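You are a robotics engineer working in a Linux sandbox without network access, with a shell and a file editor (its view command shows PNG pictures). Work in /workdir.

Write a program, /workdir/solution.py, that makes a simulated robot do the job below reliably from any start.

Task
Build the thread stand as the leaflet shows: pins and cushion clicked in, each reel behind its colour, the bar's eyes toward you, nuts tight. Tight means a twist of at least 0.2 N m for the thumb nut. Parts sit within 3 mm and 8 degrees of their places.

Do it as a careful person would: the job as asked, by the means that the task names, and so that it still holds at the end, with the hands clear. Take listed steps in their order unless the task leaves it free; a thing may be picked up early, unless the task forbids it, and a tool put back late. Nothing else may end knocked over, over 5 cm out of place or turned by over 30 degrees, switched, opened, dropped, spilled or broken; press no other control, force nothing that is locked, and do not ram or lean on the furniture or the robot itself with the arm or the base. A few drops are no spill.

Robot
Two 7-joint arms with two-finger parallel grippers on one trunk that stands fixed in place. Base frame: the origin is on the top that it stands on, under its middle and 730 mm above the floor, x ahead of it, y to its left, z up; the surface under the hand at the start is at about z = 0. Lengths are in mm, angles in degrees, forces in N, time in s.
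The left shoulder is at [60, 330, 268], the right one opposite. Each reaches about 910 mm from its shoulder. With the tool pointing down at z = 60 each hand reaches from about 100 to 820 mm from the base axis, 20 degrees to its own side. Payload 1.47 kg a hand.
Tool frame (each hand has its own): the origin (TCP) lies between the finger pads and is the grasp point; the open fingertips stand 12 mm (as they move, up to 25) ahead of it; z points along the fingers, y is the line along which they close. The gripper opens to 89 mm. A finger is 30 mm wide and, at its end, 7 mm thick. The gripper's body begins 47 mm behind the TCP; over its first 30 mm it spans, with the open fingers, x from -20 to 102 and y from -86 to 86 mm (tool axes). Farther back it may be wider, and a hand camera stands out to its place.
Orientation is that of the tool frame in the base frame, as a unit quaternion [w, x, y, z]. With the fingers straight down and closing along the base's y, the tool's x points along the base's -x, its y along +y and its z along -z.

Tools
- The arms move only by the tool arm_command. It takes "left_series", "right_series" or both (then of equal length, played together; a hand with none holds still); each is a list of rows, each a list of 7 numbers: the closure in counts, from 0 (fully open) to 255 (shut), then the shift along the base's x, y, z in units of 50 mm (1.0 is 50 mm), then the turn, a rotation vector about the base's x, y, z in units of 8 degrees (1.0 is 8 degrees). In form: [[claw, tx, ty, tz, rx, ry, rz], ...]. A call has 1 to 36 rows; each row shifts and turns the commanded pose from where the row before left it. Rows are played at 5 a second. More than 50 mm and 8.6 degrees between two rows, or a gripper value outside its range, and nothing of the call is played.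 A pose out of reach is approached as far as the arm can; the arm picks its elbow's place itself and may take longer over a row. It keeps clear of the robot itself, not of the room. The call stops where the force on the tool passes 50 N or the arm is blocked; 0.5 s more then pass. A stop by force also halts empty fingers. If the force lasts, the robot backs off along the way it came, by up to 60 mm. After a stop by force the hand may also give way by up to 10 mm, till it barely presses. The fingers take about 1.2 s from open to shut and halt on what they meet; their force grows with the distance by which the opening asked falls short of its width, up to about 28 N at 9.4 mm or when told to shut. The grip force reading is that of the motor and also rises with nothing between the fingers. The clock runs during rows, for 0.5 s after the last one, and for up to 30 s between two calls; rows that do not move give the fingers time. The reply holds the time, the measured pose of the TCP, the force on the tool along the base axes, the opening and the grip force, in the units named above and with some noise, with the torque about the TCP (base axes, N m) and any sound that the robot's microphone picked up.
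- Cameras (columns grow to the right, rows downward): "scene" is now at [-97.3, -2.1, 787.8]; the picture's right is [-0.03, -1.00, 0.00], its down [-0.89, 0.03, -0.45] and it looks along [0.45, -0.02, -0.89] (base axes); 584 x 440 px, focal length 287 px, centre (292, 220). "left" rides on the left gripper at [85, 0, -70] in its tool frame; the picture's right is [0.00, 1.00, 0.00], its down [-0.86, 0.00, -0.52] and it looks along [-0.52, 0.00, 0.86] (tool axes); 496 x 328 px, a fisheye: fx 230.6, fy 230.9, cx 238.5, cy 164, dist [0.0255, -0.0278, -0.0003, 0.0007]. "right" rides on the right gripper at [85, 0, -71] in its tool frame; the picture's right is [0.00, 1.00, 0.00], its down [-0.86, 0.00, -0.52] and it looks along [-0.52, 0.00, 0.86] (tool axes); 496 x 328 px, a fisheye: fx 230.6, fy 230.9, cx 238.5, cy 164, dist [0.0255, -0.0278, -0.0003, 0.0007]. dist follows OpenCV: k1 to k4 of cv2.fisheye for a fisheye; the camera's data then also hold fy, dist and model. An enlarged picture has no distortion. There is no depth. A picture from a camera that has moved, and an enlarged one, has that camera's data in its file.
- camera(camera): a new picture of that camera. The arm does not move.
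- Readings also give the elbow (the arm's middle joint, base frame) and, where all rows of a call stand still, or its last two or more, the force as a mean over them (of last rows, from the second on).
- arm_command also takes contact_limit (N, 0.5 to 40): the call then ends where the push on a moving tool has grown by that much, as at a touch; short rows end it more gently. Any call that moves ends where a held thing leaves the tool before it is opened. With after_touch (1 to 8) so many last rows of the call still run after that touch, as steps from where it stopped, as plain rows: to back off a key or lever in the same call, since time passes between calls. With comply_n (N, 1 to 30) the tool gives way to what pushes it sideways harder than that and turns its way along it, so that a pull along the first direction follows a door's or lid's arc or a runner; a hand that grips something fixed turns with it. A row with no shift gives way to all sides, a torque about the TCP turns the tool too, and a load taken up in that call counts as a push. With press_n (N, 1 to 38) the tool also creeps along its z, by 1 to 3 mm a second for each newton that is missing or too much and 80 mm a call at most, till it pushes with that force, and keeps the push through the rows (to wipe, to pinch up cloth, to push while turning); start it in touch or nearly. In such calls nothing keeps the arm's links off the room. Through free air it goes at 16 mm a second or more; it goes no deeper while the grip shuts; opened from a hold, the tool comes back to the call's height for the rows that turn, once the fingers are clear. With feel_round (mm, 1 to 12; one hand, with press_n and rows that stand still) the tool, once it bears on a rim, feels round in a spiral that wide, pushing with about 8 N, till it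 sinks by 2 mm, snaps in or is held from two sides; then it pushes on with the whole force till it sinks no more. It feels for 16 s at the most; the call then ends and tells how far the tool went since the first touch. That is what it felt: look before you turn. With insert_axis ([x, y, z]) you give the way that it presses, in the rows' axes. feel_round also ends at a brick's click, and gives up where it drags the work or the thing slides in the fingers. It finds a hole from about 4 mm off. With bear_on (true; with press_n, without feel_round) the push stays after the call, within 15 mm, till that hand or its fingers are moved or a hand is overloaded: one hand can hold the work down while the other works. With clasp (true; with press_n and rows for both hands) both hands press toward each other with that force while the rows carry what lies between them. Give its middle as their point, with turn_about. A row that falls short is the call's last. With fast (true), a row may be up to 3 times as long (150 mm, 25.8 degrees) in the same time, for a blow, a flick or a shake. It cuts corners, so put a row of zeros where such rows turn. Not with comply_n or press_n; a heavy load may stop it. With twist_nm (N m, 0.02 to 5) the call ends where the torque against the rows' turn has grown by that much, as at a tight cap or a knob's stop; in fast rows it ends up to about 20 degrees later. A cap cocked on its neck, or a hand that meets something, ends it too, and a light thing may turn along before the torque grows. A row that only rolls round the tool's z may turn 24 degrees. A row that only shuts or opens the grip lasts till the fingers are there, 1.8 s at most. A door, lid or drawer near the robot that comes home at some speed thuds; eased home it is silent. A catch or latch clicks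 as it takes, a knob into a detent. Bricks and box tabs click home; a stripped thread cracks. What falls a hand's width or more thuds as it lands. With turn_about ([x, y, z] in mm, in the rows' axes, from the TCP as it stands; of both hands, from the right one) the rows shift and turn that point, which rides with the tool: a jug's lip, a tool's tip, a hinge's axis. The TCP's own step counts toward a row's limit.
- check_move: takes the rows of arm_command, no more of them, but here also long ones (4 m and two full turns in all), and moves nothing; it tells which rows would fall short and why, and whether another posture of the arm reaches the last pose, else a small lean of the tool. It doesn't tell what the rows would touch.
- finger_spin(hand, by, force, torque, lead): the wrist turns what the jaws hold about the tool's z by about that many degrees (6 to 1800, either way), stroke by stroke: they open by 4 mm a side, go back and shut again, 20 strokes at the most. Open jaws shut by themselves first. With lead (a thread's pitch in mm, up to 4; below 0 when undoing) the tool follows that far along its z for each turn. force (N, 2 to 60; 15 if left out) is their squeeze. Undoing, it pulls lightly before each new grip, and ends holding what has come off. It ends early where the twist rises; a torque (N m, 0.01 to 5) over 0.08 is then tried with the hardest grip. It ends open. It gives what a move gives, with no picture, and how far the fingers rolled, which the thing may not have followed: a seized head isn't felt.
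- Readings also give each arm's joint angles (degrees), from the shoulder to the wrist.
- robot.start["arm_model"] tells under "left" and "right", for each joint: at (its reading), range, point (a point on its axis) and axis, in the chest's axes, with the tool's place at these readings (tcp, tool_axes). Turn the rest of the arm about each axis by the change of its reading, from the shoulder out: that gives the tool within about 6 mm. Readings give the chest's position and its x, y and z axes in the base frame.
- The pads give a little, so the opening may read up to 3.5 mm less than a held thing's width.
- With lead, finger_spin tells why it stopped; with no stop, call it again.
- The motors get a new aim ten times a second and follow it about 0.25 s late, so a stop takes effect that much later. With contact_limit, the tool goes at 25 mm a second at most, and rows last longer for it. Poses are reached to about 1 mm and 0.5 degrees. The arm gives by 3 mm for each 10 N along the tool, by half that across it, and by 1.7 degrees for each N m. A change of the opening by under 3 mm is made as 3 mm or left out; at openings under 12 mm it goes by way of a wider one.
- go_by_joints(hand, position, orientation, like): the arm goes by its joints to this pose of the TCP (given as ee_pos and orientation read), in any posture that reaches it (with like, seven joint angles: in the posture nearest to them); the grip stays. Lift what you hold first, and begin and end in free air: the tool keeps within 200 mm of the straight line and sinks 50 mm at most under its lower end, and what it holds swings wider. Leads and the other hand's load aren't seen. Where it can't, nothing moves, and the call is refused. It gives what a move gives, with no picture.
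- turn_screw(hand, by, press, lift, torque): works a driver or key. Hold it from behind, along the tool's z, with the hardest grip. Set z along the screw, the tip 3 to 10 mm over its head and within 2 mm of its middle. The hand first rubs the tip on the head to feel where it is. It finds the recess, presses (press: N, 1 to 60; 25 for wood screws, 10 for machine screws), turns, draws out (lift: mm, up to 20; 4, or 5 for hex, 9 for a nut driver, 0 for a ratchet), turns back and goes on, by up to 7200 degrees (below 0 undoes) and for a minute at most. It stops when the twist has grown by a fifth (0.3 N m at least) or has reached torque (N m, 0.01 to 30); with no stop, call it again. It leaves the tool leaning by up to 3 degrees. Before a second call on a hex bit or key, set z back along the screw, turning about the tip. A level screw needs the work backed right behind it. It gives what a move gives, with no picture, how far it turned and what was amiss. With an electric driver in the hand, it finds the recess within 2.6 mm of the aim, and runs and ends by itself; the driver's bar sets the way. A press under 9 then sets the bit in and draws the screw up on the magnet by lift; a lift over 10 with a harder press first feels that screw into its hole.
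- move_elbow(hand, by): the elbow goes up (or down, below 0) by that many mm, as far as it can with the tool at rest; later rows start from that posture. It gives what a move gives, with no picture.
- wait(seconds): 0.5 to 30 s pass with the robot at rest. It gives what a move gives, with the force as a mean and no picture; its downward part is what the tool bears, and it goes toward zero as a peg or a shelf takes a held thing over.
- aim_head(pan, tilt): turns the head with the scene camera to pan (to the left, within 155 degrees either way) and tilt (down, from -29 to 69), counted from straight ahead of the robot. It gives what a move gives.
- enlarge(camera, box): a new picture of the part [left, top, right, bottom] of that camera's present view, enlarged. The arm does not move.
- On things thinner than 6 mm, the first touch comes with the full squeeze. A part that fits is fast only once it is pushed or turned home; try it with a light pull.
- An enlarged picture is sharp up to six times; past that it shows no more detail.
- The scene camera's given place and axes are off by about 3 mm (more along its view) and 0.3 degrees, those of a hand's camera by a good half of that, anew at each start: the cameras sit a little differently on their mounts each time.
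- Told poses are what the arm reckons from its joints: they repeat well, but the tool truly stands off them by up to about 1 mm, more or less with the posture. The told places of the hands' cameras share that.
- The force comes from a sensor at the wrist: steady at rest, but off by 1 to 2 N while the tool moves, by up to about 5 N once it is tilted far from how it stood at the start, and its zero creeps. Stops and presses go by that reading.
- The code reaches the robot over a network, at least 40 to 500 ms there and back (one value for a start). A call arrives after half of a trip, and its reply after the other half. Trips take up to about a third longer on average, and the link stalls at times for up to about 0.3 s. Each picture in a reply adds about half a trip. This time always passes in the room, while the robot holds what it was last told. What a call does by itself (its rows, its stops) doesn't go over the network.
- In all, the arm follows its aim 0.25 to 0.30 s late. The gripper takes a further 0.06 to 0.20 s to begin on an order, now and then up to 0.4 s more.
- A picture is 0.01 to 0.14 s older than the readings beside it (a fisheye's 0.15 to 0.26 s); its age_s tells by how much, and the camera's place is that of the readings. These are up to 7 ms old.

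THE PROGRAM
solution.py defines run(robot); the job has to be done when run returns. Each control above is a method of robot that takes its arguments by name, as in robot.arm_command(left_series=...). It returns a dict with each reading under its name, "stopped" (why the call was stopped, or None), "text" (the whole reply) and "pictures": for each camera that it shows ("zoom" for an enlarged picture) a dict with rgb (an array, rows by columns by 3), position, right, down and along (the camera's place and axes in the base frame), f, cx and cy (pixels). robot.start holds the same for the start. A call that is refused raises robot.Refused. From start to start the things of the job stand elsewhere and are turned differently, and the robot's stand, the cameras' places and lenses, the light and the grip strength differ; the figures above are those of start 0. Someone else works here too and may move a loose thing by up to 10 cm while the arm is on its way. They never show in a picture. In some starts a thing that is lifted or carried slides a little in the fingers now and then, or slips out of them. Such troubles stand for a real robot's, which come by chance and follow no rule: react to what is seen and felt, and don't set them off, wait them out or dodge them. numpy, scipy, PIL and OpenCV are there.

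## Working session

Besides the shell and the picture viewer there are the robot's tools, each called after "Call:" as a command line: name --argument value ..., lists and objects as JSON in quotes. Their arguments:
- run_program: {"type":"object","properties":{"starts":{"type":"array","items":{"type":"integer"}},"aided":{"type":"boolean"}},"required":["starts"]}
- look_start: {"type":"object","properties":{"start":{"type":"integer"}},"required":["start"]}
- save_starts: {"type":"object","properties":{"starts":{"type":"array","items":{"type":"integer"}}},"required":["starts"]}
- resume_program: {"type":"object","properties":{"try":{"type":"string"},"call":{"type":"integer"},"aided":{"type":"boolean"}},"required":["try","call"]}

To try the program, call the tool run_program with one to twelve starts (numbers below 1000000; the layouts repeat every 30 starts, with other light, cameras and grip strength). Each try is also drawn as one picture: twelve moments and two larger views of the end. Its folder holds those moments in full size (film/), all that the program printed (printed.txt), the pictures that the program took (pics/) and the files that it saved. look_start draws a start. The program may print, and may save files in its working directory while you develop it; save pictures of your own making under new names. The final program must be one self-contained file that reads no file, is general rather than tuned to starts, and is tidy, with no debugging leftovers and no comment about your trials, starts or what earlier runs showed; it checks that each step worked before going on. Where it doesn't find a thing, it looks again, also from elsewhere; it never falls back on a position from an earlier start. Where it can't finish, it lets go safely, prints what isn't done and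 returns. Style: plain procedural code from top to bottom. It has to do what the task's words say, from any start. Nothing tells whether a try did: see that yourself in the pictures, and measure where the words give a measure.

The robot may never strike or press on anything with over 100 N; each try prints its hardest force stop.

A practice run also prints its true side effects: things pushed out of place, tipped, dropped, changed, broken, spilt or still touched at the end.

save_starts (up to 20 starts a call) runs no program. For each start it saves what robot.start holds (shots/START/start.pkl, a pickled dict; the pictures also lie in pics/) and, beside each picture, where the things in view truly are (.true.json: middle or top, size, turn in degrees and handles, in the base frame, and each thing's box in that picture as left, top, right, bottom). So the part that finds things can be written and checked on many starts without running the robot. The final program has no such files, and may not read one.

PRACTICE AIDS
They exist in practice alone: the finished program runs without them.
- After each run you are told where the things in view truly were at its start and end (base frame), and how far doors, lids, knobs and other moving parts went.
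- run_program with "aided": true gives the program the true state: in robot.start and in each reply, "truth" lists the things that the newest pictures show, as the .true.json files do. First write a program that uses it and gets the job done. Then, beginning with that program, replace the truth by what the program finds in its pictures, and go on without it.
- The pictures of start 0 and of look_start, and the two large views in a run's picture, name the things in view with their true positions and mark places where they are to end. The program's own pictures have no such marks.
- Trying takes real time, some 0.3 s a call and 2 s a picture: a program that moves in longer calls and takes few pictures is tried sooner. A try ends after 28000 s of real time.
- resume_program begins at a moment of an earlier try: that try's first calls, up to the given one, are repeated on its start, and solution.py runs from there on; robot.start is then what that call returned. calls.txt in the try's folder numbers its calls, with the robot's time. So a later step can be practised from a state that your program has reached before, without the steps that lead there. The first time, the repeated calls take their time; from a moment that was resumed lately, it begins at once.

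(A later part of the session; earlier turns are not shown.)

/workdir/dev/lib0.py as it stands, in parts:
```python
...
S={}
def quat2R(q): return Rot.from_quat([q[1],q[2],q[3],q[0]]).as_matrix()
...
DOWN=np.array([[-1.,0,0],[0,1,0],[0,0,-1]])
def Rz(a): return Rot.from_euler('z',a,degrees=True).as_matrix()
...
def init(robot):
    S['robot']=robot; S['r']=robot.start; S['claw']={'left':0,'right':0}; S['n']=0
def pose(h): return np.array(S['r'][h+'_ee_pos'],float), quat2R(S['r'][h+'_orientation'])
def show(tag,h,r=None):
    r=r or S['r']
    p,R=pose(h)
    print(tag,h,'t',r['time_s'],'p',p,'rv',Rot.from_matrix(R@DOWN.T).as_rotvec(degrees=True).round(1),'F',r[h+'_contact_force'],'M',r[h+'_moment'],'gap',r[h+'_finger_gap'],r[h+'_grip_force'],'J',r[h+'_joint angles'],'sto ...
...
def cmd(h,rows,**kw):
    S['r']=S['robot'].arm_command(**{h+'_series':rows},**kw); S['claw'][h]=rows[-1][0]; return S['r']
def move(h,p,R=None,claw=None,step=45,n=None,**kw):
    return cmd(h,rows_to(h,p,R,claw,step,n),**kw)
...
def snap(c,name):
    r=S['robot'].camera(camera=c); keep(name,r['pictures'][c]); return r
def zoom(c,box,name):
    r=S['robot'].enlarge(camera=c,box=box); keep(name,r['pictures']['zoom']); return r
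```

Call:
run_program --starts '[0]' --aided true

```text
start 0: the program ran to its end; ended at 20 s after 20 calls; force stops 0; side effects: none; picture: runs/004_start0/film.png
truly, at the start (base frame, mm): thread stand base middle [254.0, 7.0, 64.0], turned 82.0 degrees; cotton reel middle [275.0, 224.0, 30.0], turned 4.0 degrees; cotton reel middle [210.0, 283.0, 30.0], turned 4.0 degrees; cotton reel middle [335.0, 228.0, 30.0], turned 4.0 degrees; cotton reel middle [215.0, 219.0, 30.0], turned 4.0 degrees; cotton reel middle [330.0, 292.0, 30.0], turned 4.0 degrees; cotton reel middle [270.0, 287.0, 30.0], turned 4.0 degrees; thimble middle [316.0, -376.0, 11.0], turned 131.0 degrees; guide bar middle [305.0, -220.0, 20.0], turned 0.0 degrees; reel pin middle [200.0, -265.0, 45.0], turned 0.0 degrees; reel pin middle [200.0, -310.0, 45.0], turned 0.0 degrees; reel pin middle [235.0, -265.0, 45.0], turned 0.0 degrees; reel pin middle [235.0, -310.0, 45.0], turned 0.0 degrees; reel pin middle [270.0, -265.0, 45.0], turned 0.0 degrees; reel pin middle [270.0, -310.0, 45.0], turned 0.0 degrees; pin cushion middle [319.0, -288.0, 30.0], turned 0.0 degrees
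truly, at the end (base frame, mm): thread stand base middle [254.0, 7.0, 64.0], turned 82.0 degrees; cotton reel middle [275.0, 224.0, 30.0], turned 4.0 degrees; cotton reel middle [210.0, 283.0, 30.0], turned 4.0 degrees; cotton reel middle [335.0, 228.0, 30.0], turned 4.0 degrees; cotton reel middle [215.0, 219.0, 30.0], turned 4.0 degrees; cotton reel middle [330.0, 292.0, 30.0], turned 4.0 degrees; cotton reel middle [270.0, 287.0, 30.0], turned 4.0 degrees; thimble middle [316.0, -376.0, 11.0], turned 131.0 degrees; guide bar middle [305.0, -220.0, 20.0], turned 0.0 degrees; reel pin middle [200.0, -265.0, 45.0], turned 0.0 degrees; reel pin middle [200.0, -310.0, 45.0], turned 0.0 degrees; reel pin middle [235.0, -265.0, 45.0], turned 0.0 degrees; reel pin middle [235.0, -310.0, 45.0], turned 0.0 degrees; reel pin middle [270.0, -265.0, 45.0], turned 0.0 degrees; reel pin middle [270.0, -310.0, 45.0], turned 0.0 degrees; pin cushion middle [319.0, -288.0, 30.0], turned 0.0 degrees
a left t 2.4 p [379.6 330.5 319.6] rv [-0.2  0.   0. ] F [-0.3, 0.0, -0.1] M [0.01, -0.05, 0.0] gap 88.7 0.0 J [24.0, -33.3, -18.1, 130.4, -9.7, 81.6, -169.9] stop None ["left joints allow a turn about the tool's z of: [80.0, -360.0]"]
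dict_keys(['stopped', 'text', 'time_s', 'left_ee_pos', 'left_orientation', 'left_contact_force', 'left_moment', 'left_finger_gap', 'left_grip_force', 'left_joint angles', 'left_elbow', 'right_ee_pos', 'right_orientation', 'right_contact_force', 'right_moment', 'right_finger_gap', 'right_grip_force', 'right_joint angles', 'right_elbow', "left joints allow a turn about the tool's z of", 'chest position', 'chest axes', 'head pan, tilt', 'truth', 'pictures']) dict_keys([])
{'position': array([-97.3,  -2.1, 787.8]), 'right': array([-0.0339, -0.9994,  0.    ]), 'down': array([-0.8934,  0.0303, -0.4481]), 'along': array([ 0.4479, -0.0152, -0.894 ]), 'f': 1973.3, 'cx': 219.9, 'cy': 625.4, 'age_s': 0.016, 'rgb': (440, 584, 3)}
6.87 times; it has an f, cx and cy of its own
a left t 10.5 p [399.7  59.6 260.3] rv [0.2 0.1 0. ] F [-0.2, 0.3, -0.4] M [-0.03, -0.03, 0.0] gap 88.7 0.1 J [36.9, -7.8, 1.5, 120.1, 0.1, 67.9, -141.6] stop None ["left joints allow a turn about the tool's z of: [30.0, -320.0]"]
a left t 13.8 p [400.7  59.8 259.9] rv [  0.  -14.9   0.2] F [0.1, 0.0, -0.4] M [0.0, 0.01, 0.0] gap 88.7 0.1 J [36.8, -16.0, 5.6, 131.7, -10.7, 53.6, -131.9] stop None ["left joints allow a turn about the tool's z of: [50.0, -360.0]"]
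a left t 16.3 p [299.3  -0.4 200.3] rv [ 0.  24.8 -0.2] F [-0.3, 0.0, -0.2] M [0.0, -0.03, -0.01] gap 88.7 0.2 J [40.5, 3.5, 4.1, 117.1, 17.2, 78.1, -141.9] stop None ["left joints allow a turn about the tool's z of: [30.0, -310.0]"]
a right t 18.7 p [ 299.9 -269.9  199.7] rv [ 0.  25.3  0.1] F [-0.1, 0.4, -0.1] M [-0.05, 0.0, 0.03] gap 88.7 0.0 J [79.1, -44.1, -58.9, 139.5, -21.9, 90.8, -139.5] stop None ["right joints allow a turn about the tool's z of: [350.0, -90.0]"]
```

```bash
cd /workdir/runs/004_start0; ls . pics film; cat calls.txt; python3 -c "
import cv2,numpy as np
r=lambda n:cv2.imread(n+'.png')
print([r(n).shape for n in ['leaf0','leaf1','leaf2','leaf3','base','tray','reels','l0','l1']])
cv2.imwrite('/workdir/pics/a.png',np.vstack([np.hstack([r('leaf0'),r('leaf1')]),np.hstack([r('leaf2'),r('leaf3')])]))
cv2.imwrite('/workdir/pics/b.png',np.vstack([np.hstack([r('base'),r('tray')]),np.hstack([r('reels'),r('leaf')])]))
"
```

```text
.:
base.pkl
base.png
calls.txt
film
film.png
l0.pkl
l0.png
l1.pkl
l1.png
l2.pkl
l2.png
l3.pkl
l3.png
l4.pkl
l4.png
leaf.pkl
leaf.png
leaf0.pkl
leaf0.png
leaf1.pkl
leaf1.png
leaf2.pkl
leaf2.png
leaf3.pkl
leaf3.png
pics
printed.txt
r4.pkl
r4.png
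reels.pkl
reels.png
s0.pkl
s0.png
solution.py
tray.pkl
tray.png

film:
00_0s.png
01_0s.png
02_3s.png
03_3s.png
04_3s.png
05_10s.png
06_10s.png
07_16s.png
08_16s.png
09_16s.png
10_20s.png
11_20s.png

pics:
000_left.json
000_left.png
000_right.json
000_right.png
000_scene.json
000_scene.png
002_scene.json
002_scene.png
003_zoom.json
003_zoom.png
004_zoom.json
004_zoom.png
005_zoom.json
005_zoom.png
006_zoom.json
006_zoom.png
007_zoom.json
007_zoom.png
008_zoom.json
008_zoom.png
009_zoom.json
009_zoom.png
010_zoom.json
010_zoom.png
013_left.json
013_left.png
014_zoom.json
014_zoom.png
015_zoom.json
015_zoom.png
017_left.json
017_left.png
020_left.json
020_left.png
022_right.json
022_right.png
1 2.4 s arm_command
2 2.8 s camera
3 3.4 s enlarge
4 4.0 s enlarge
5 4.6 s enlarge
6 5.3 s enlarge
7 5.9 s enlarge
8 6.5 s enlarge
9 7.1 s enlarge
10 7.7 s enlarge
11 10.5 s arm_command
12 10.9 s camera
13 11.6 s enlarge
14 12.1 s enlarge
15 13.8 s arm_command
16 14.2 s camera
17 16.3 s arm_command
18 16.7 s camera
19 18.7 s arm_command
20 19.2 s camera
[(440, 584, 3), (440, 584, 3), (440, 584, 3), (440, 584, 3), (440, 584, 3), (440, 584, 3), (440, 584, 3), (328, 496, 3), (496, 496, 3)]
```

View /workdir/pics/a.png

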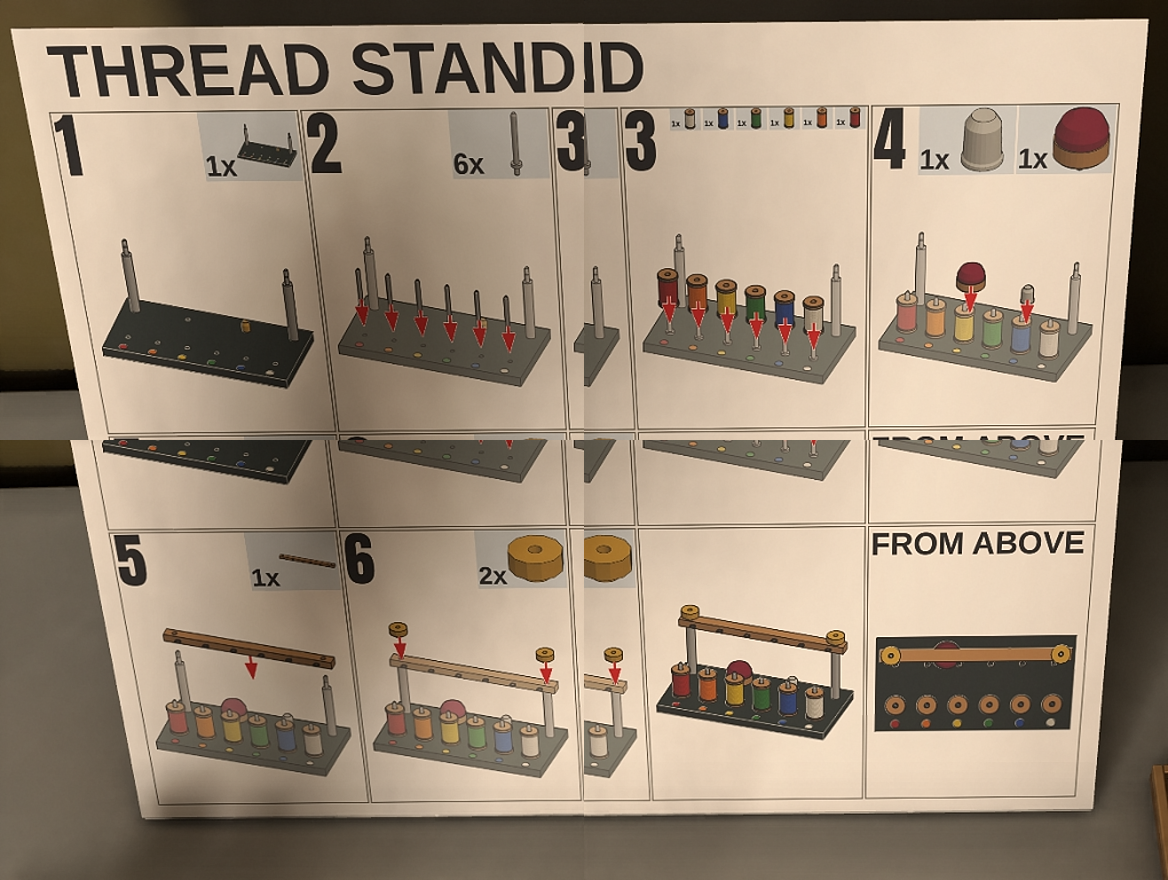

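View /workdir/pics/b.png

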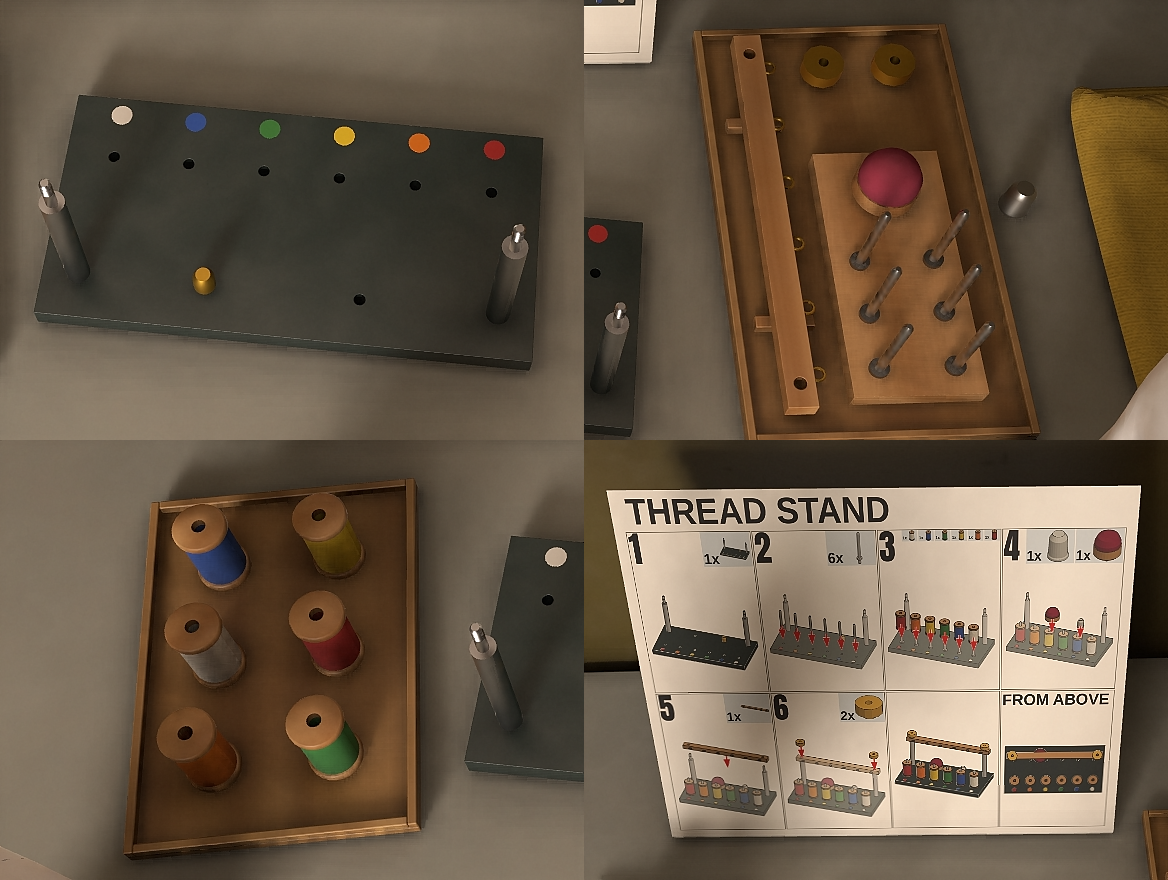

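View /workdir/runs/004_start0/film.png

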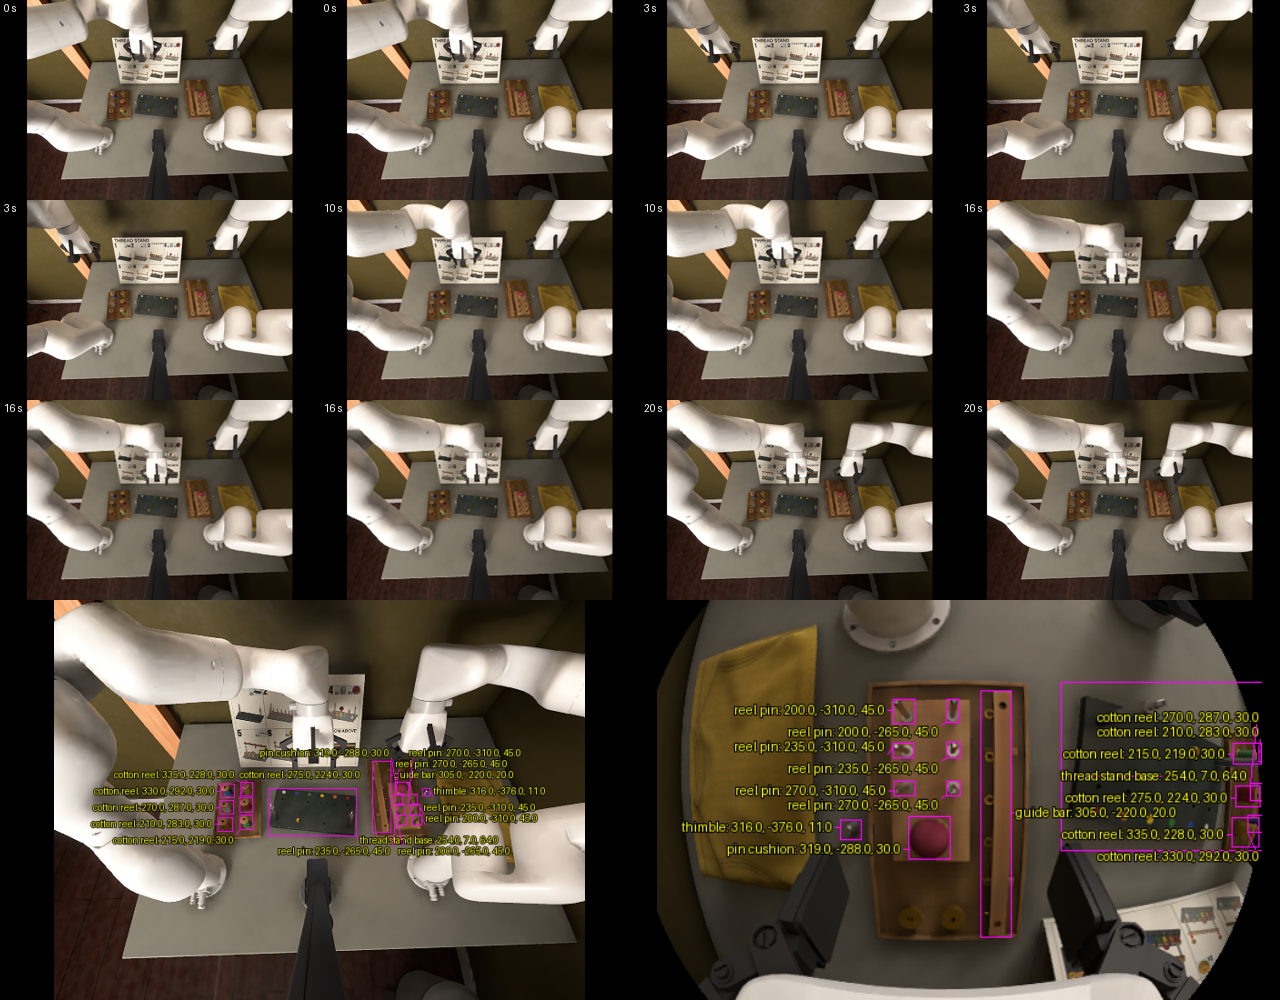

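```bash
cd /workdir; cat runs/004_start0/pics/014_zoom.json; echo; cat runs/004_start0/pics/015_zoom.json; echo; cat >> dev/lib0.py <<'EOF'
def project(pic,P):
    d=np.asarray(P,float)-pic['position']
    x,y,z=d@pic['right'],d@pic['down'],d@pic['along']
    if pic.get('model')=='fisheye':
        r=np.hypot(x,y)+1e-9; t=np.arctan2(r,z); k=pic['dist']
        td=t*(1+k[0]*t**2+k[1]*t**4+k[2]*t**6+k[3]*t**8)
        return np.stack([pic['cx']+pic['f']*td*x/r,pic['cy']+pic['fy']*td*y/r],-1)
    return np.stack([pic['cx']+pic['f']*x/z,pic['cy']+pic['f']*y/z],-1)
def campic(h):
    p,R=pose(h); s=S['robot'].start; p0=np.array(s[h+'_ee_pos']); R0=quat2R(s[h+'_orientation']); c=dict(s['pictures'][h]); Q=R@R0.T
    c['position']=p+Q@(c['position']-p0)
    for k in ('right','down','along'): c[k]=Q@c[k]
    return c
def zoom_at(h,P,rad,name):
    c=campic(h); u=project(c,P); w=c['f']*rad/np.linalg.norm(np.array(P)-c['position'])
    return zoom(h,[int(round(v)) for v in [max(0,u[0]-w),max(0,u[1]-w),min(496,u[0]+w),min(328,u[1]+w)]],name)
EOF
cat > dev/e2.py <<'EOF'
def run(robot):
    init(robot)
    move('left',[380,330,320],DOWN)
    h='right'
    move(h,[330,-270,150],DOWN); snap(h,'r0')
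    zoom_at(h,[319,-288,30],35,'cush0'); zoom_at(h,[270,-265,45],50,'pin0'); zoom_at(h,[316,-376,11],25,'thim0')
    move(h,[420,-270,100],DOWN); snap(h,'r1')
    zoom_at(h,[410,-265,10],25,'nut0'); zoom_at(h,[410,-225,20],30,'bar0')
    move(h,[420,-270,150],DOWN)
    # side views
    move(h,[400,-300,150],Rz(180-45)@DOWN@np.eye(3)); show('a',h); snap(h,'r2')
    zoom_at(h,[319,-288,30],35,'cush1'); zoom_at(h,[270,-265,45],50,'pin1'); zoom_at(h,[316,-376,11],25,'thim1'); zoom_at(h,[410,-265,10],25,'nut1')
    move(h,[330,-270,200],DOWN)
    move(h,[280,0,200],DOWN); show('a',h); snap(h,'r3')
    zoom_at(h,[254,70,10],85,'b0'); zoom_at(h,[254,-60,10],85,'b1')
    move(h,[300,-60,170],DOWN); show('a',h); snap(h,'r4')
    zoom_at(h,[205,-107,110],40,'post0'); zoom_at(h,[230,60,20],25,'peg0')
    move(h,[250,-20,170],Rz(90)@DOWN); show('a',h); snap(h,'r5')
    zoom_at(h,[254,70,10],85,'b2'); zoom_at(h,[254,-60,10],85,'b3')
    zoom_at(h,[237,130,110],30,'post1')
    snap('scene','s1'); zoom('scene',[240,110,380,230],'grip')
EOF
cat dev/lib0.py dev/e2.py > solution.py
```

```text
{"position": [314.2, 59.4, 330.6], "right": [-0.0023, 1.0, 0.0008], "down": [0.8566, 0.0015, 0.516], "along": [0.516, 0.0019, -0.8566], "f": 659.3, "cx": 462.0, "cy": 295.8, "age_s": 0.174}
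{"position": [314.2, 59.4, 330.6], "right": [-0.0023, 1.0, 0.0007], "down": [0.8566, 0.0016, 0.516], "along": [0.516, 0.0019, -0.8566], "f": 653.8, "cx": 24.4, "cy": 295.8, "age_s": 0.19}
```

Call:
run_program --starts '[0]' --aided true

```text
start 0: the program ran to its end; ended at 35 s after 33 calls; force stops 0; side effects: none; picture: runs/005_start0/film.png
truly, at the start (base frame, mm): thread stand base middle [254.0, 7.0, 64.0], turned 82.0 degrees; cotton reel middle [275.0, 224.0, 30.0], turned 4.0 degrees; cotton reel middle [210.0, 283.0, 30.0], turned 4.0 degrees; cotton reel middle [335.0, 228.0, 30.0], turned 4.0 degrees; cotton reel middle [215.0, 219.0, 30.0], turned 4.0 degrees; cotton reel middle [330.0, 292.0, 30.0], turned 4.0 degrees; cotton reel middle [270.0, 287.0, 30.0], turned 4.0 degrees; thimble middle [316.0, -376.0, 11.0], turned 131.0 degrees; guide bar middle [305.0, -220.0, 20.0], turned 0.0 degrees; reel pin middle [200.0, -265.0, 45.0], turned 0.0 degrees; reel pin middle [200.0, -310.0, 45.0], turned 0.0 degrees; reel pin middle [235.0, -265.0, 45.0], turned 0.0 degrees; reel pin middle [235.0, -310.0, 45.0], turned 0.0 degrees; reel pin middle [270.0, -265.0, 45.0], turned 0.0 degrees; reel pin middle [270.0, -310.0, 45.0], turned 0.0 degrees; pin cushion middle [319.0, -288.0, 30.0], turned 0.0 degrees
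truly, at the end (base frame, mm): thread stand base middle [254.0, 7.0, 64.0], turned 82.0 degrees; cotton reel middle [275.0, 224.0, 30.0], turned 4.0 degrees; cotton reel middle [210.0, 283.0, 30.0], turned 4.0 degrees; cotton reel middle [335.0, 228.0, 30.0], turned 4.0 degrees; cotton reel middle [215.0, 219.0, 30.0], turned 4.0 degrees; cotton reel middle [330.0, 292.0, 30.0], turned 4.0 degrees; cotton reel middle [270.0, 287.0, 30.0], turned 4.0 degrees; thimble middle [316.0, -376.0, 11.0], turned 131.0 degrees; guide bar middle [305.0, -220.0, 20.0], turned 0.0 degrees; reel pin middle [200.0, -265.0, 45.0], turned 0.0 degrees; reel pin middle [200.0, -310.0, 45.0], turned 0.0 degrees; reel pin middle [235.0, -265.0, 45.0], turned 0.0 degrees; reel pin middle [235.0, -310.0, 45.0], turned 0.0 degrees; reel pin middle [270.0, -265.0, 45.0], turned 0.0 degrees; reel pin middle [270.0, -310.0, 45.0], turned 0.0 degrees; pin cushion middle [319.0, -288.0, 30.0], turned 0.0 degrees
a right t 14.4 p [ 409.5 -283.3  149.9] rv [ 0.2  0.  63.8] F [-0.1, 0.0, 0.2] M [0.01, -0.02, 0.0] gap 88.7 0.0 J [115.0, -115.8, -56.7, 138.7, -83.4, 130.6, -175.5] stop None ['right hand out of reach, approached as far as the arm can: row 9 (row 9: joint 2, 7 at its end (1 is at the shoulder); short by 3.0 mm and 8.0 degrees)', "right joints allow a turn about the tool's z of: [360.0, 0.0]"]
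a right t 22.9 p [2.802e+02 2.000e-01 1.996e+02] rv [-0.3  0.3  0.1] F [-0.1, -0.2, -0.1] M [0.03, -0.02, 0.0] gap 88.7 0.2 J [149.1, -65.7, -68.8, 128.8, -57.8, 90.3, -77.6] stop None ["right joints allow a turn about the tool's z of: [290.0, -110.0]"]
a right t 26.2 p [299.7 -60.3 170.4] rv [ 0.6 -0.3 -0.3] F [-0.3, 0.1, -0.2] M [-0.02, -0.04, -0.01] gap 88.7 0.1 J [135.7, -72.2, -67.6, 138.7, -62.1, 90.0, -81.7] stop None ["right joints allow a turn about the tool's z of: [290.0, -100.0]"]
a right t 31.4 p [250.9 -19.8 170.5] rv [ 0.   0.  90.1] F [-0.2, -0.1, 0.3] M [0.01, -0.03, 0.0] gap 88.7 0.2 J [151.2, -81.8, -66.6, 136.7, -67.0, 99.5, -158.6] stop None ["right joints allow a turn about the tool's z of: [360.0, -20.0]"]
```

```bash
cd /workdir; cat > dev/mont.py <<'EOF'
import sys,cv2,numpy as np,glob
# usage: mont.py out cols cell files...
out,cols,cell=sys.argv[1],int(sys.argv[2]),int(sys.argv[3]); ims=[]
for f in sys.argv[4:]:
    im=cv2.imread(f if f.endswith(('.png','.jpg')) else f+'.png')
    if im is None: print('missing',f); continue
    s=cell/max(im.shape[:2]); im=cv2.resize(im,None,fx=s,fy=s,interpolation=cv2.INTER_AREA if s<1 else cv2.INTER_CUBIC)
    cv2.putText(im,f.split('/')[-1].replace('.png',''),(3,12),0,0.42,(0,255,255),1); ims.append(im)
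rows=[]
for i in range(0,len(ims),cols):
    H=max(m.shape[0] for m in ims[i:i+cols]); row=np.zeros((H,cols*cell,3),np.uint8)
    for j,m in enumerate(ims[i:i+cols]): row[:m.shape[0],j*cell:j*cell+m.shape[1]]=m
    rows.append(row)
cv2.imwrite('/workdir/pics/'+out+'.png',np.vstack(rows))
EOF
cd runs/005_start0; python3 ../../dev/mont.py a 4 400 cush0 pin0 thim0 nut0 bar0 cush1 pin1 nut1 b0 b1 post0 peg0;  python3 ../../dev/mont.py b 3 496 r0 r1 r3 r5 grip post1
```

```text
(no output)
```

View /workdir/pics/a.png

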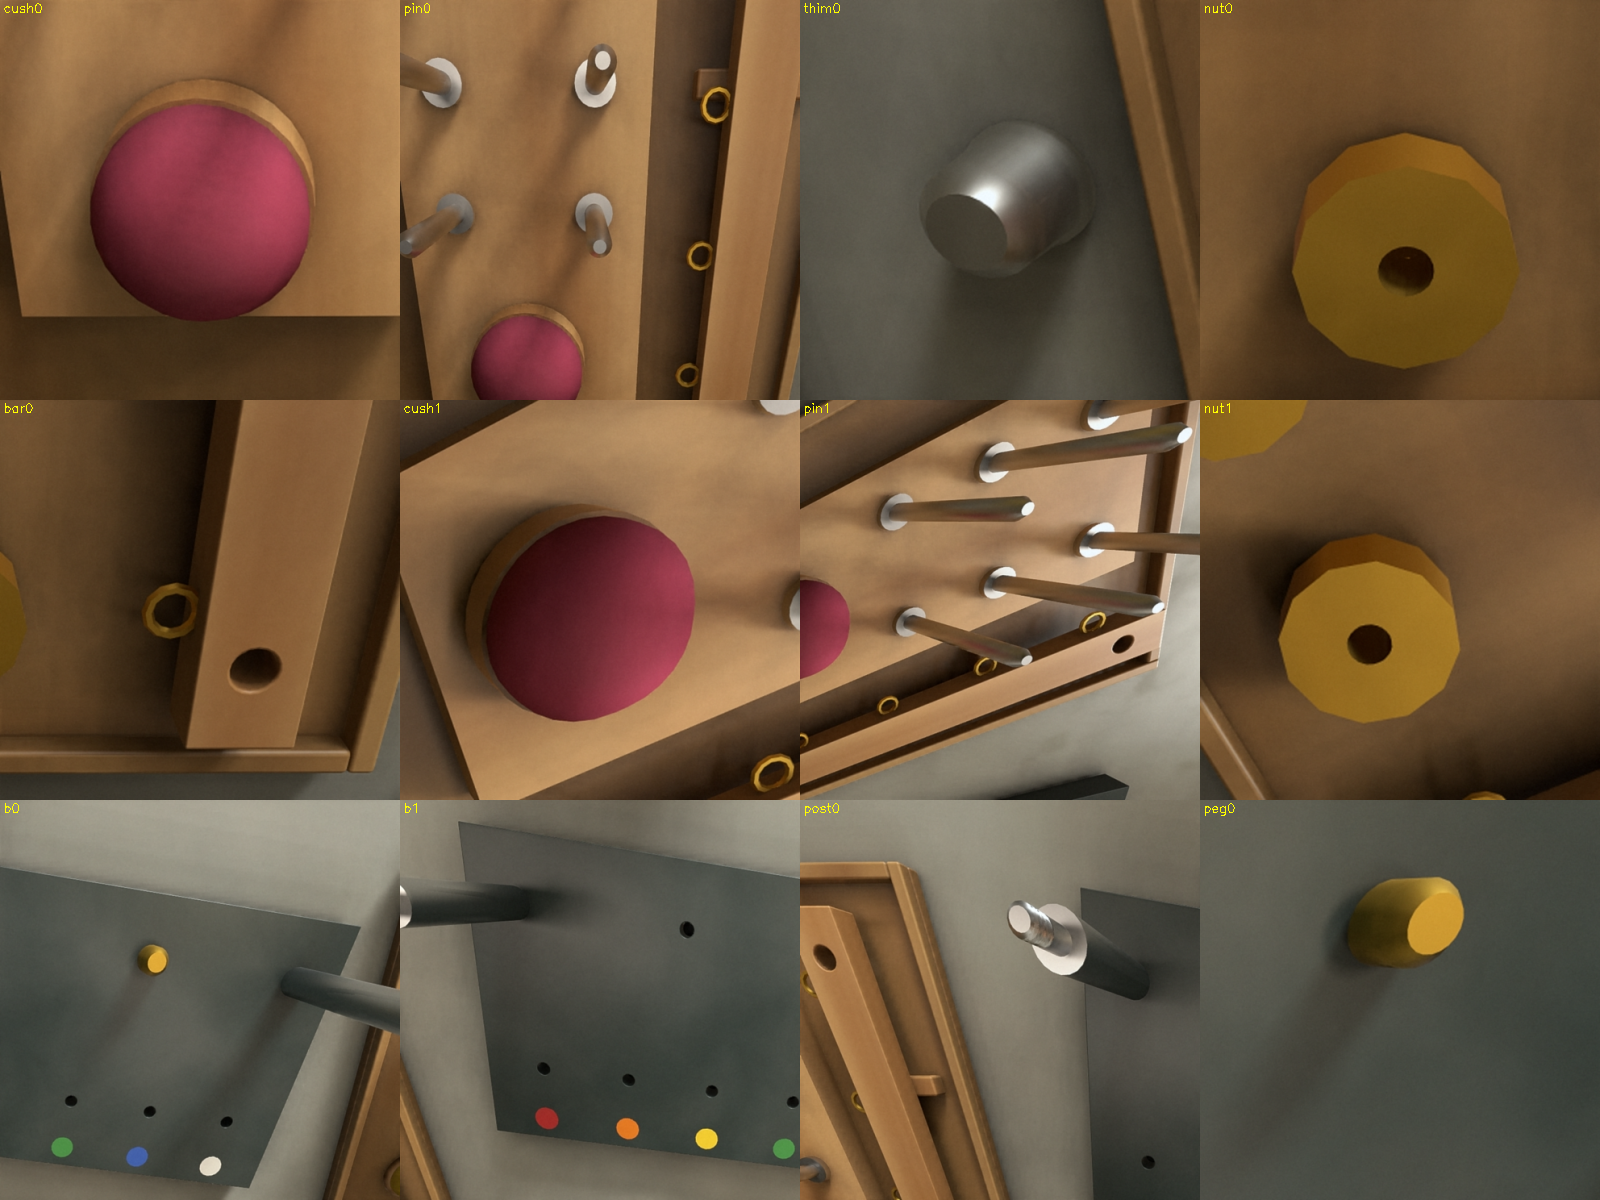

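View /workdir/pics/b.png

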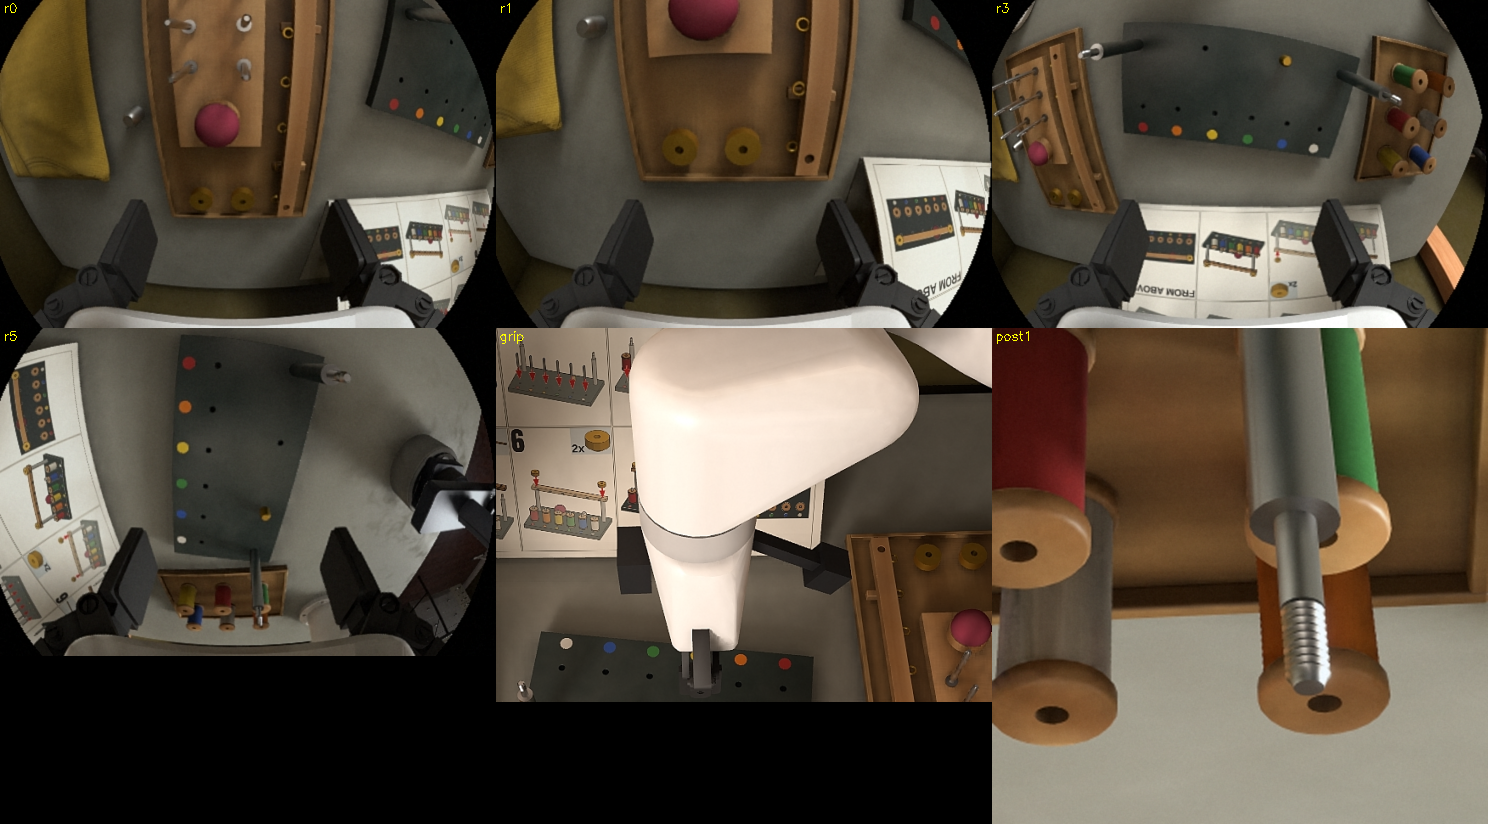

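```bash
cd /workdir; cat > dev/vt.py <<'EOF'
import numpy as np, cv2, pickle
from scipy.optimize import least_squares
np.set_printoptions(precision=2,suppress=True,linewidth=160)
def load(n): return pickle.load(open(n+'.pkl','rb'))
def project(pic,P):
    d=np.asarray(P,float)-pic['position']
    x,y,z=d@pic['right'],d@pic['down'],d@pic['along']
    if pic.get('model')=='fisheye':
        r=np.hypot(x,y)+1e-9; t=np.arctan2(r,z); k=pic['dist']
        td=t*(1+k[0]*t**2+k[1]*t**4+k[2]*t**6+k[3]*t**8)
        return np.stack([pic['cx']+pic['f']*td*x/r,pic['cy']+pic['fy']*td*y/r],-1)
    return np.stack([pic['cx']+pic['f']*x/z,pic['cy']+pic['f']*y/z],-1)
def ray(pic,u):
    u=np.asarray(u,float)
    x=(u[...,0]-pic['cx'])/pic['f']; y=(u[...,1]-pic['cy'])/pic.get('fy',pic['f'])
    if pic.get('model')=='fisheye':
        td=np.hypot(x,y)+1e-9; t=td.copy(); k=pic['dist']
        for _ in range(10): t=td/(1+k[0]*t**2+k[1]*t**4+k[2]*t**6+k[3]*t**8)
        x,y,z=np.sin(t)*x/td,np.sin(t)*y/td,np.cos(t)
    else: z=np.ones_like(x)
    d=x[...,None]*pic['right']+y[...,None]*pic['down']+z[...,None]*pic['along']
    return d/np.linalg.norm(d,axis=-1,keepdims=True)
def onz(pic,u,z):
    d=ray(pic,u); return pic['position']+d*((z-pic['position'][2])/d[...,2])[...,None]
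def tri(obs):
    A=np.zeros((3,3)); b=np.zeros(3)
    for pic,u in obs:
        d=ray(pic,u); M=np.eye(3)-np.outer(d,d); A+=M; b+=M@pic['position']
    P=np.linalg.solve(A,b)
    return P,[round(float(np.linalg.norm(np.cross(P-p['position'],ray(p,u)))),2) for p,u in obs]
def plane(pic,o,ex,ey,w,h,res):
    a=(np.arange(int(w/res))+.5)*res-w/2; b=(np.arange(int(h/res))+.5)*res-h/2
    P=np.asarray(o,float)+a[None,:,None]*np.asarray(ex,float)+b[:,None,None]*np.asarray(ey,float)
    u=project(pic,P).astype(np.float32)-0.5
    return cv2.remap(pic['rgb'],u[...,0],u[...,1],cv2.INTER_CUBIC)
def grid(im,res,step=5,w=None):
    im=np.ascontiguousarray(im[:,:,::-1]); H,W=im.shape[:2]
    for k in range(-100,101):
        x=int(W/2+k*step/res); y=int(H/2+k*step/res); c=(0,255,255) if k%2==0 else (0,160,160)
        if 0<=x<W:
            cv2.line(im,(x,0),(x,8),c,1); 
            if k%2==0: cv2.putText(im,str(k*step),(x-8,20),0,.35,c,1)
        if 0<=y<H:
            cv2.line(im,(0,y),(8,y),c,1)
            if k%2==0: cv2.putText(im,str(k*step),(10,y+4),0,.35,c,1)
        for j in range(-100,101):
            yy=int(H/2+j*step/res)
            if 0<=x<W and 0<=yy<H: im[yy,x]=(255,255,0)
    return im
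EOF
cat > dev/m1.py <<'EOF'
import sys; sys.path.insert(0,'/workdir/dev')
from vt import *
import os; os.chdir('/workdir/runs/005_start0')
from collections import defaultdict
obs=defaultdict(list)
ex=np.array([np.cos(np.radians(82)),np.sin(np.radians(82)),0]); ey=np.array([-ex[1],ex[0],0])
for n in ['b0','b1','b2','b3','r3','r5']:
    pic=load(n); im=pic['rgb'].astype(float)
    g=im.max(2); bg=cv2.medianBlur(g.astype(np.uint8),41 if n[0]=='b' else 21).astype(float)
    for kind,m in (('hole',g<bg*0.55),('dot',g>bg*1.5)):
        N,lab,st,c=cv2.connectedComponentsWithStats(m.astype(np.uint8))
        for i in range(1,N):
            if 15<st[i,4]<1500:
                P=onz(pic,c[i]+.5,12); q=P-[254,7,0]; q=np.array([q@ex,q@ey])
                if abs(q[0])<125 and abs(q[1])<70:
                    ys,xs=np.nonzero(lab==i); Q=onz(pic,np.c_[xs,ys]+.5,12)
                    obs[(kind,round(q[0]/20),round(q[1]/8))].append((pic,c[i]+.5,n,q,2*np.sqrt(np.linalg.eigvalsh(np.cov(Q[:,:2].T)))))
for k,v in sorted(obs.items()):
    if len(v)>1:
        P,e=tri([(a[0],a[1]) for a in v]); q=P-[254,7,0]
        print(k,[a[2] for a in v],np.array([q@ex,q@ey,q[2]]),e,v[0][4])
im=np.hstack([plane(load(n),[254,7,12]+ex*s,ex,-ey,150,150,.25) for n,s in(('b1',-70),('b0',70))])
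cv2.imwrite('/workdir/pics/a.png',grid(im,.25))
EOF
python3 dev/m1.py
```

```text
('dot', -5, -7) ['b1', 'b3', 'r5'] [-109.55  -58.64   12.3 ] [0.61, 0.44, 0.19] [6.3 6.5]
('dot', -3, -7) ['b1', 'b3', 'r3', 'r5'] [-65.54 -58.26  12.2 ] [0.38, 0.72, 0.79, 0.45] [6.47 6.52]
('dot', -1, -7) ['b1', 'b2', 'b3', 'r3', 'r5'] [-21.17 -57.28  15.14] [0.91, 2.69, 1.04, 1.5, 1.26] [6.45 6.46]
('dot', 1, -7) ['b0', 'b1', 'b2', 'b3', 'r3', 'r5'] [ 22.8  -57.77  12.75] [0.57, 0.68, 0.84, 0.79, 1.06, 0.78] [6.11 6.16]
('dot', 2, 6) ['b0', 'r3'] [ 21.93  50.23 121.76] [0.01, 0.01] [4.58 6.11]
('dot', 3, -7) ['b0', 'b2', 'r3', 'r5'] [ 66.9  -57.45  12.72] [0.5, 0.95, 1.17, 0.78] [6.2  6.27]
('dot', 3, 6) ['b2', 'r5'] [-135.03  -20.66  273.42] [0.02, 0.02] [4.7  8.37]
('dot', 6, -7) ['b0', 'b2', 'r3', 'r5'] [110.97 -57.24  12.9 ] [0.6, 0.92, 1.18, 0.91] [6.4  6.49]
('hole', -6, 5) ['b3', 'r5'] [-111.41  -12.48  242.55] [0.07, 0.07] [0.95 4.49]
('hole', -5, -4) ['b1', 'b3', 'r5'] [-109.61  -30.75   12.1 ] [0.42, 0.22, 0.49] [3.13 3.21]
('hole', -3, -4) ['b1', 'b3', 'r5'] [-65.45 -30.7   12.14] [0.71, 0.34, 0.41] [3.04 3.29]
('hole', -2, 5) ['b1', 'b3', 'r3', 'r5'] [-40.86  43.51  12.48] [0.43, 0.44, 0.51, 0.58] [3.16 3.31]
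('hole', -1, -4) ['b1', 'b2', 'b3', 'r5'] [-21.23 -30.5   12.31] [0.87, 0.3, 0.28, 0.45] [3.05 3.18]
('hole', 1, -4) ['b0', 'b1', 'b2', 'b3', 'r3', 'r5'] [ 22.55 -29.89  12.74] [0.47, 0.56, 0.69, 0.71, 1.11, 0.81] [3.04 3.38]
('hole', 3, -4) ['b0', 'b2'] [ 66.56 -29.59  13.13] [0.58, 0.58] [3.05 3.33]
('hole', 6, -4) ['b0', 'b2'] [110.55 -29.35  13.18] [0.67, 0.67] [3.06 3.29]
('hole', 6, 5) ['b0', 'r3'] [-20.22  58.31 280.48] [0.11, 0.11] [0.42 2.2 ]
```

View /workdir/pics/a.png

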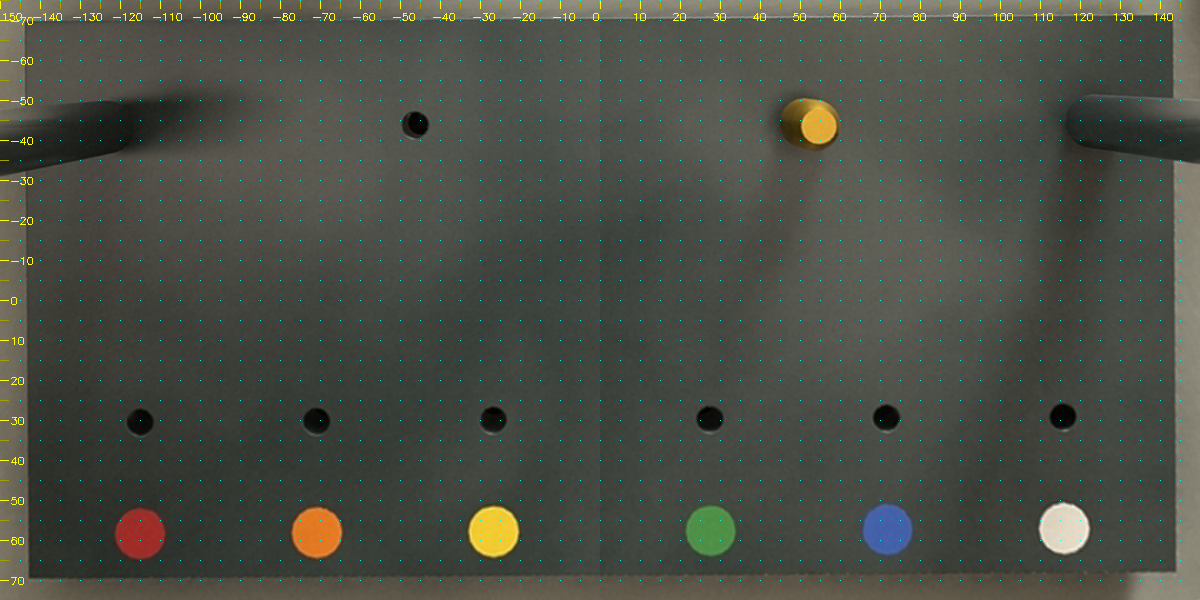

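```bash
cd /workdir; cat >> dev/lib0.py <<'EOF'
np.set_printoptions(precision=1,suppress=True,linewidth=200)
def grip(h,c,n=1): return cmd(h,[[c,0,0,0,0,0,0]]*n)
def truth(name):
    r=S['robot'].camera(camera='scene')
    T=r['truth']; T=T['things'] if isinstance(T,dict) else T
    return [(t['centre'],t['yaw'],t['tilt']) for t in T if t['name']==name]
EOF
cat > dev/e3.py <<'EOF'
def run(robot):
    init(robot)
    h='right'
    for c in (50,100,150,180,200,220,235,245,255,230,200,0):
        r=grip(h,c); print(c,r['right_finger_gap'],r['right_grip_force'],r['time_s'])
    print(type(robot.start['truth']),str(robot.start['truth'])[:300])
    PL=np.array([226.8,130,0]); PR=np.array([194,-103.7,0])
    move('left',PL+[0,0,200],Rz(45)@DOWN,claw=100); show('a','left')
    move('right',PR+[0,0,200],Rz(-45)@DOWN,claw=100); show('a','right')
    move('left',PL+[0,0,90],Rz(45)@DOWN,contact_limit=8); show('b','left')
    move('right',PR+[0,0,90],Rz(-45)@DOWN,contact_limit=8); show('b','right')
    snap('left','l0'); snap('right','r0')
    grip('left',255); show('c','left'); grip('right',255); show('c','right')
    S['r']=robot.wait(seconds=1); show('w','left'); show('w','right')
    S['r']=robot.arm_command(left_series=[[255,0,0,.1,0,0,0]]*2,right_series=[[255,0,0,.1,0,0,0]]*2); show('d','left'); show('d','right')
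    S['r']=robot.wait(seconds=1); show('w','left'); show('w','right')
    print(truth('thread stand base'))
    C=np.array([254,7,0.]); L=[];Rr=[]; pl=pose('left')[0]; pr=pose('right')[0]
    for k in range(15):
        Q=Rz(-4)
        a=C+Q@(pl-C); b=C+Q@(pr-C)
        L.append([255,*((a-pl)/50),0,0,-.5]); Rr.append([255,*((b-pr)/50),0,0,-.5]); pl,pr=a,b
    S['r']=robot.arm_command(left_series=np.array(L).tolist(),right_series=np.array(Rr).tolist()); show('e','left'); show('e','right')
    print(truth('thread stand base'))
    S['r']=robot.arm_command(left_series=[[255,0,0,-.1,0,0,0]]*2,right_series=[[255,0,0,-.1,0,0,0]]*2); show('d','left'); show('d','right')
    grip('left',100); grip('right',100)
    S['r']=robot.arm_command(left_series=[[100,0,0,.9,0,0,0]]*3,right_series=[[100,0,0,.9,0,0,0]]*3); show('d','left'); show('d','right')
    print(truth('thread stand base'))
EOF
cat dev/lib0.py dev/e3.py > solution.py
```

```text
(no output)
```

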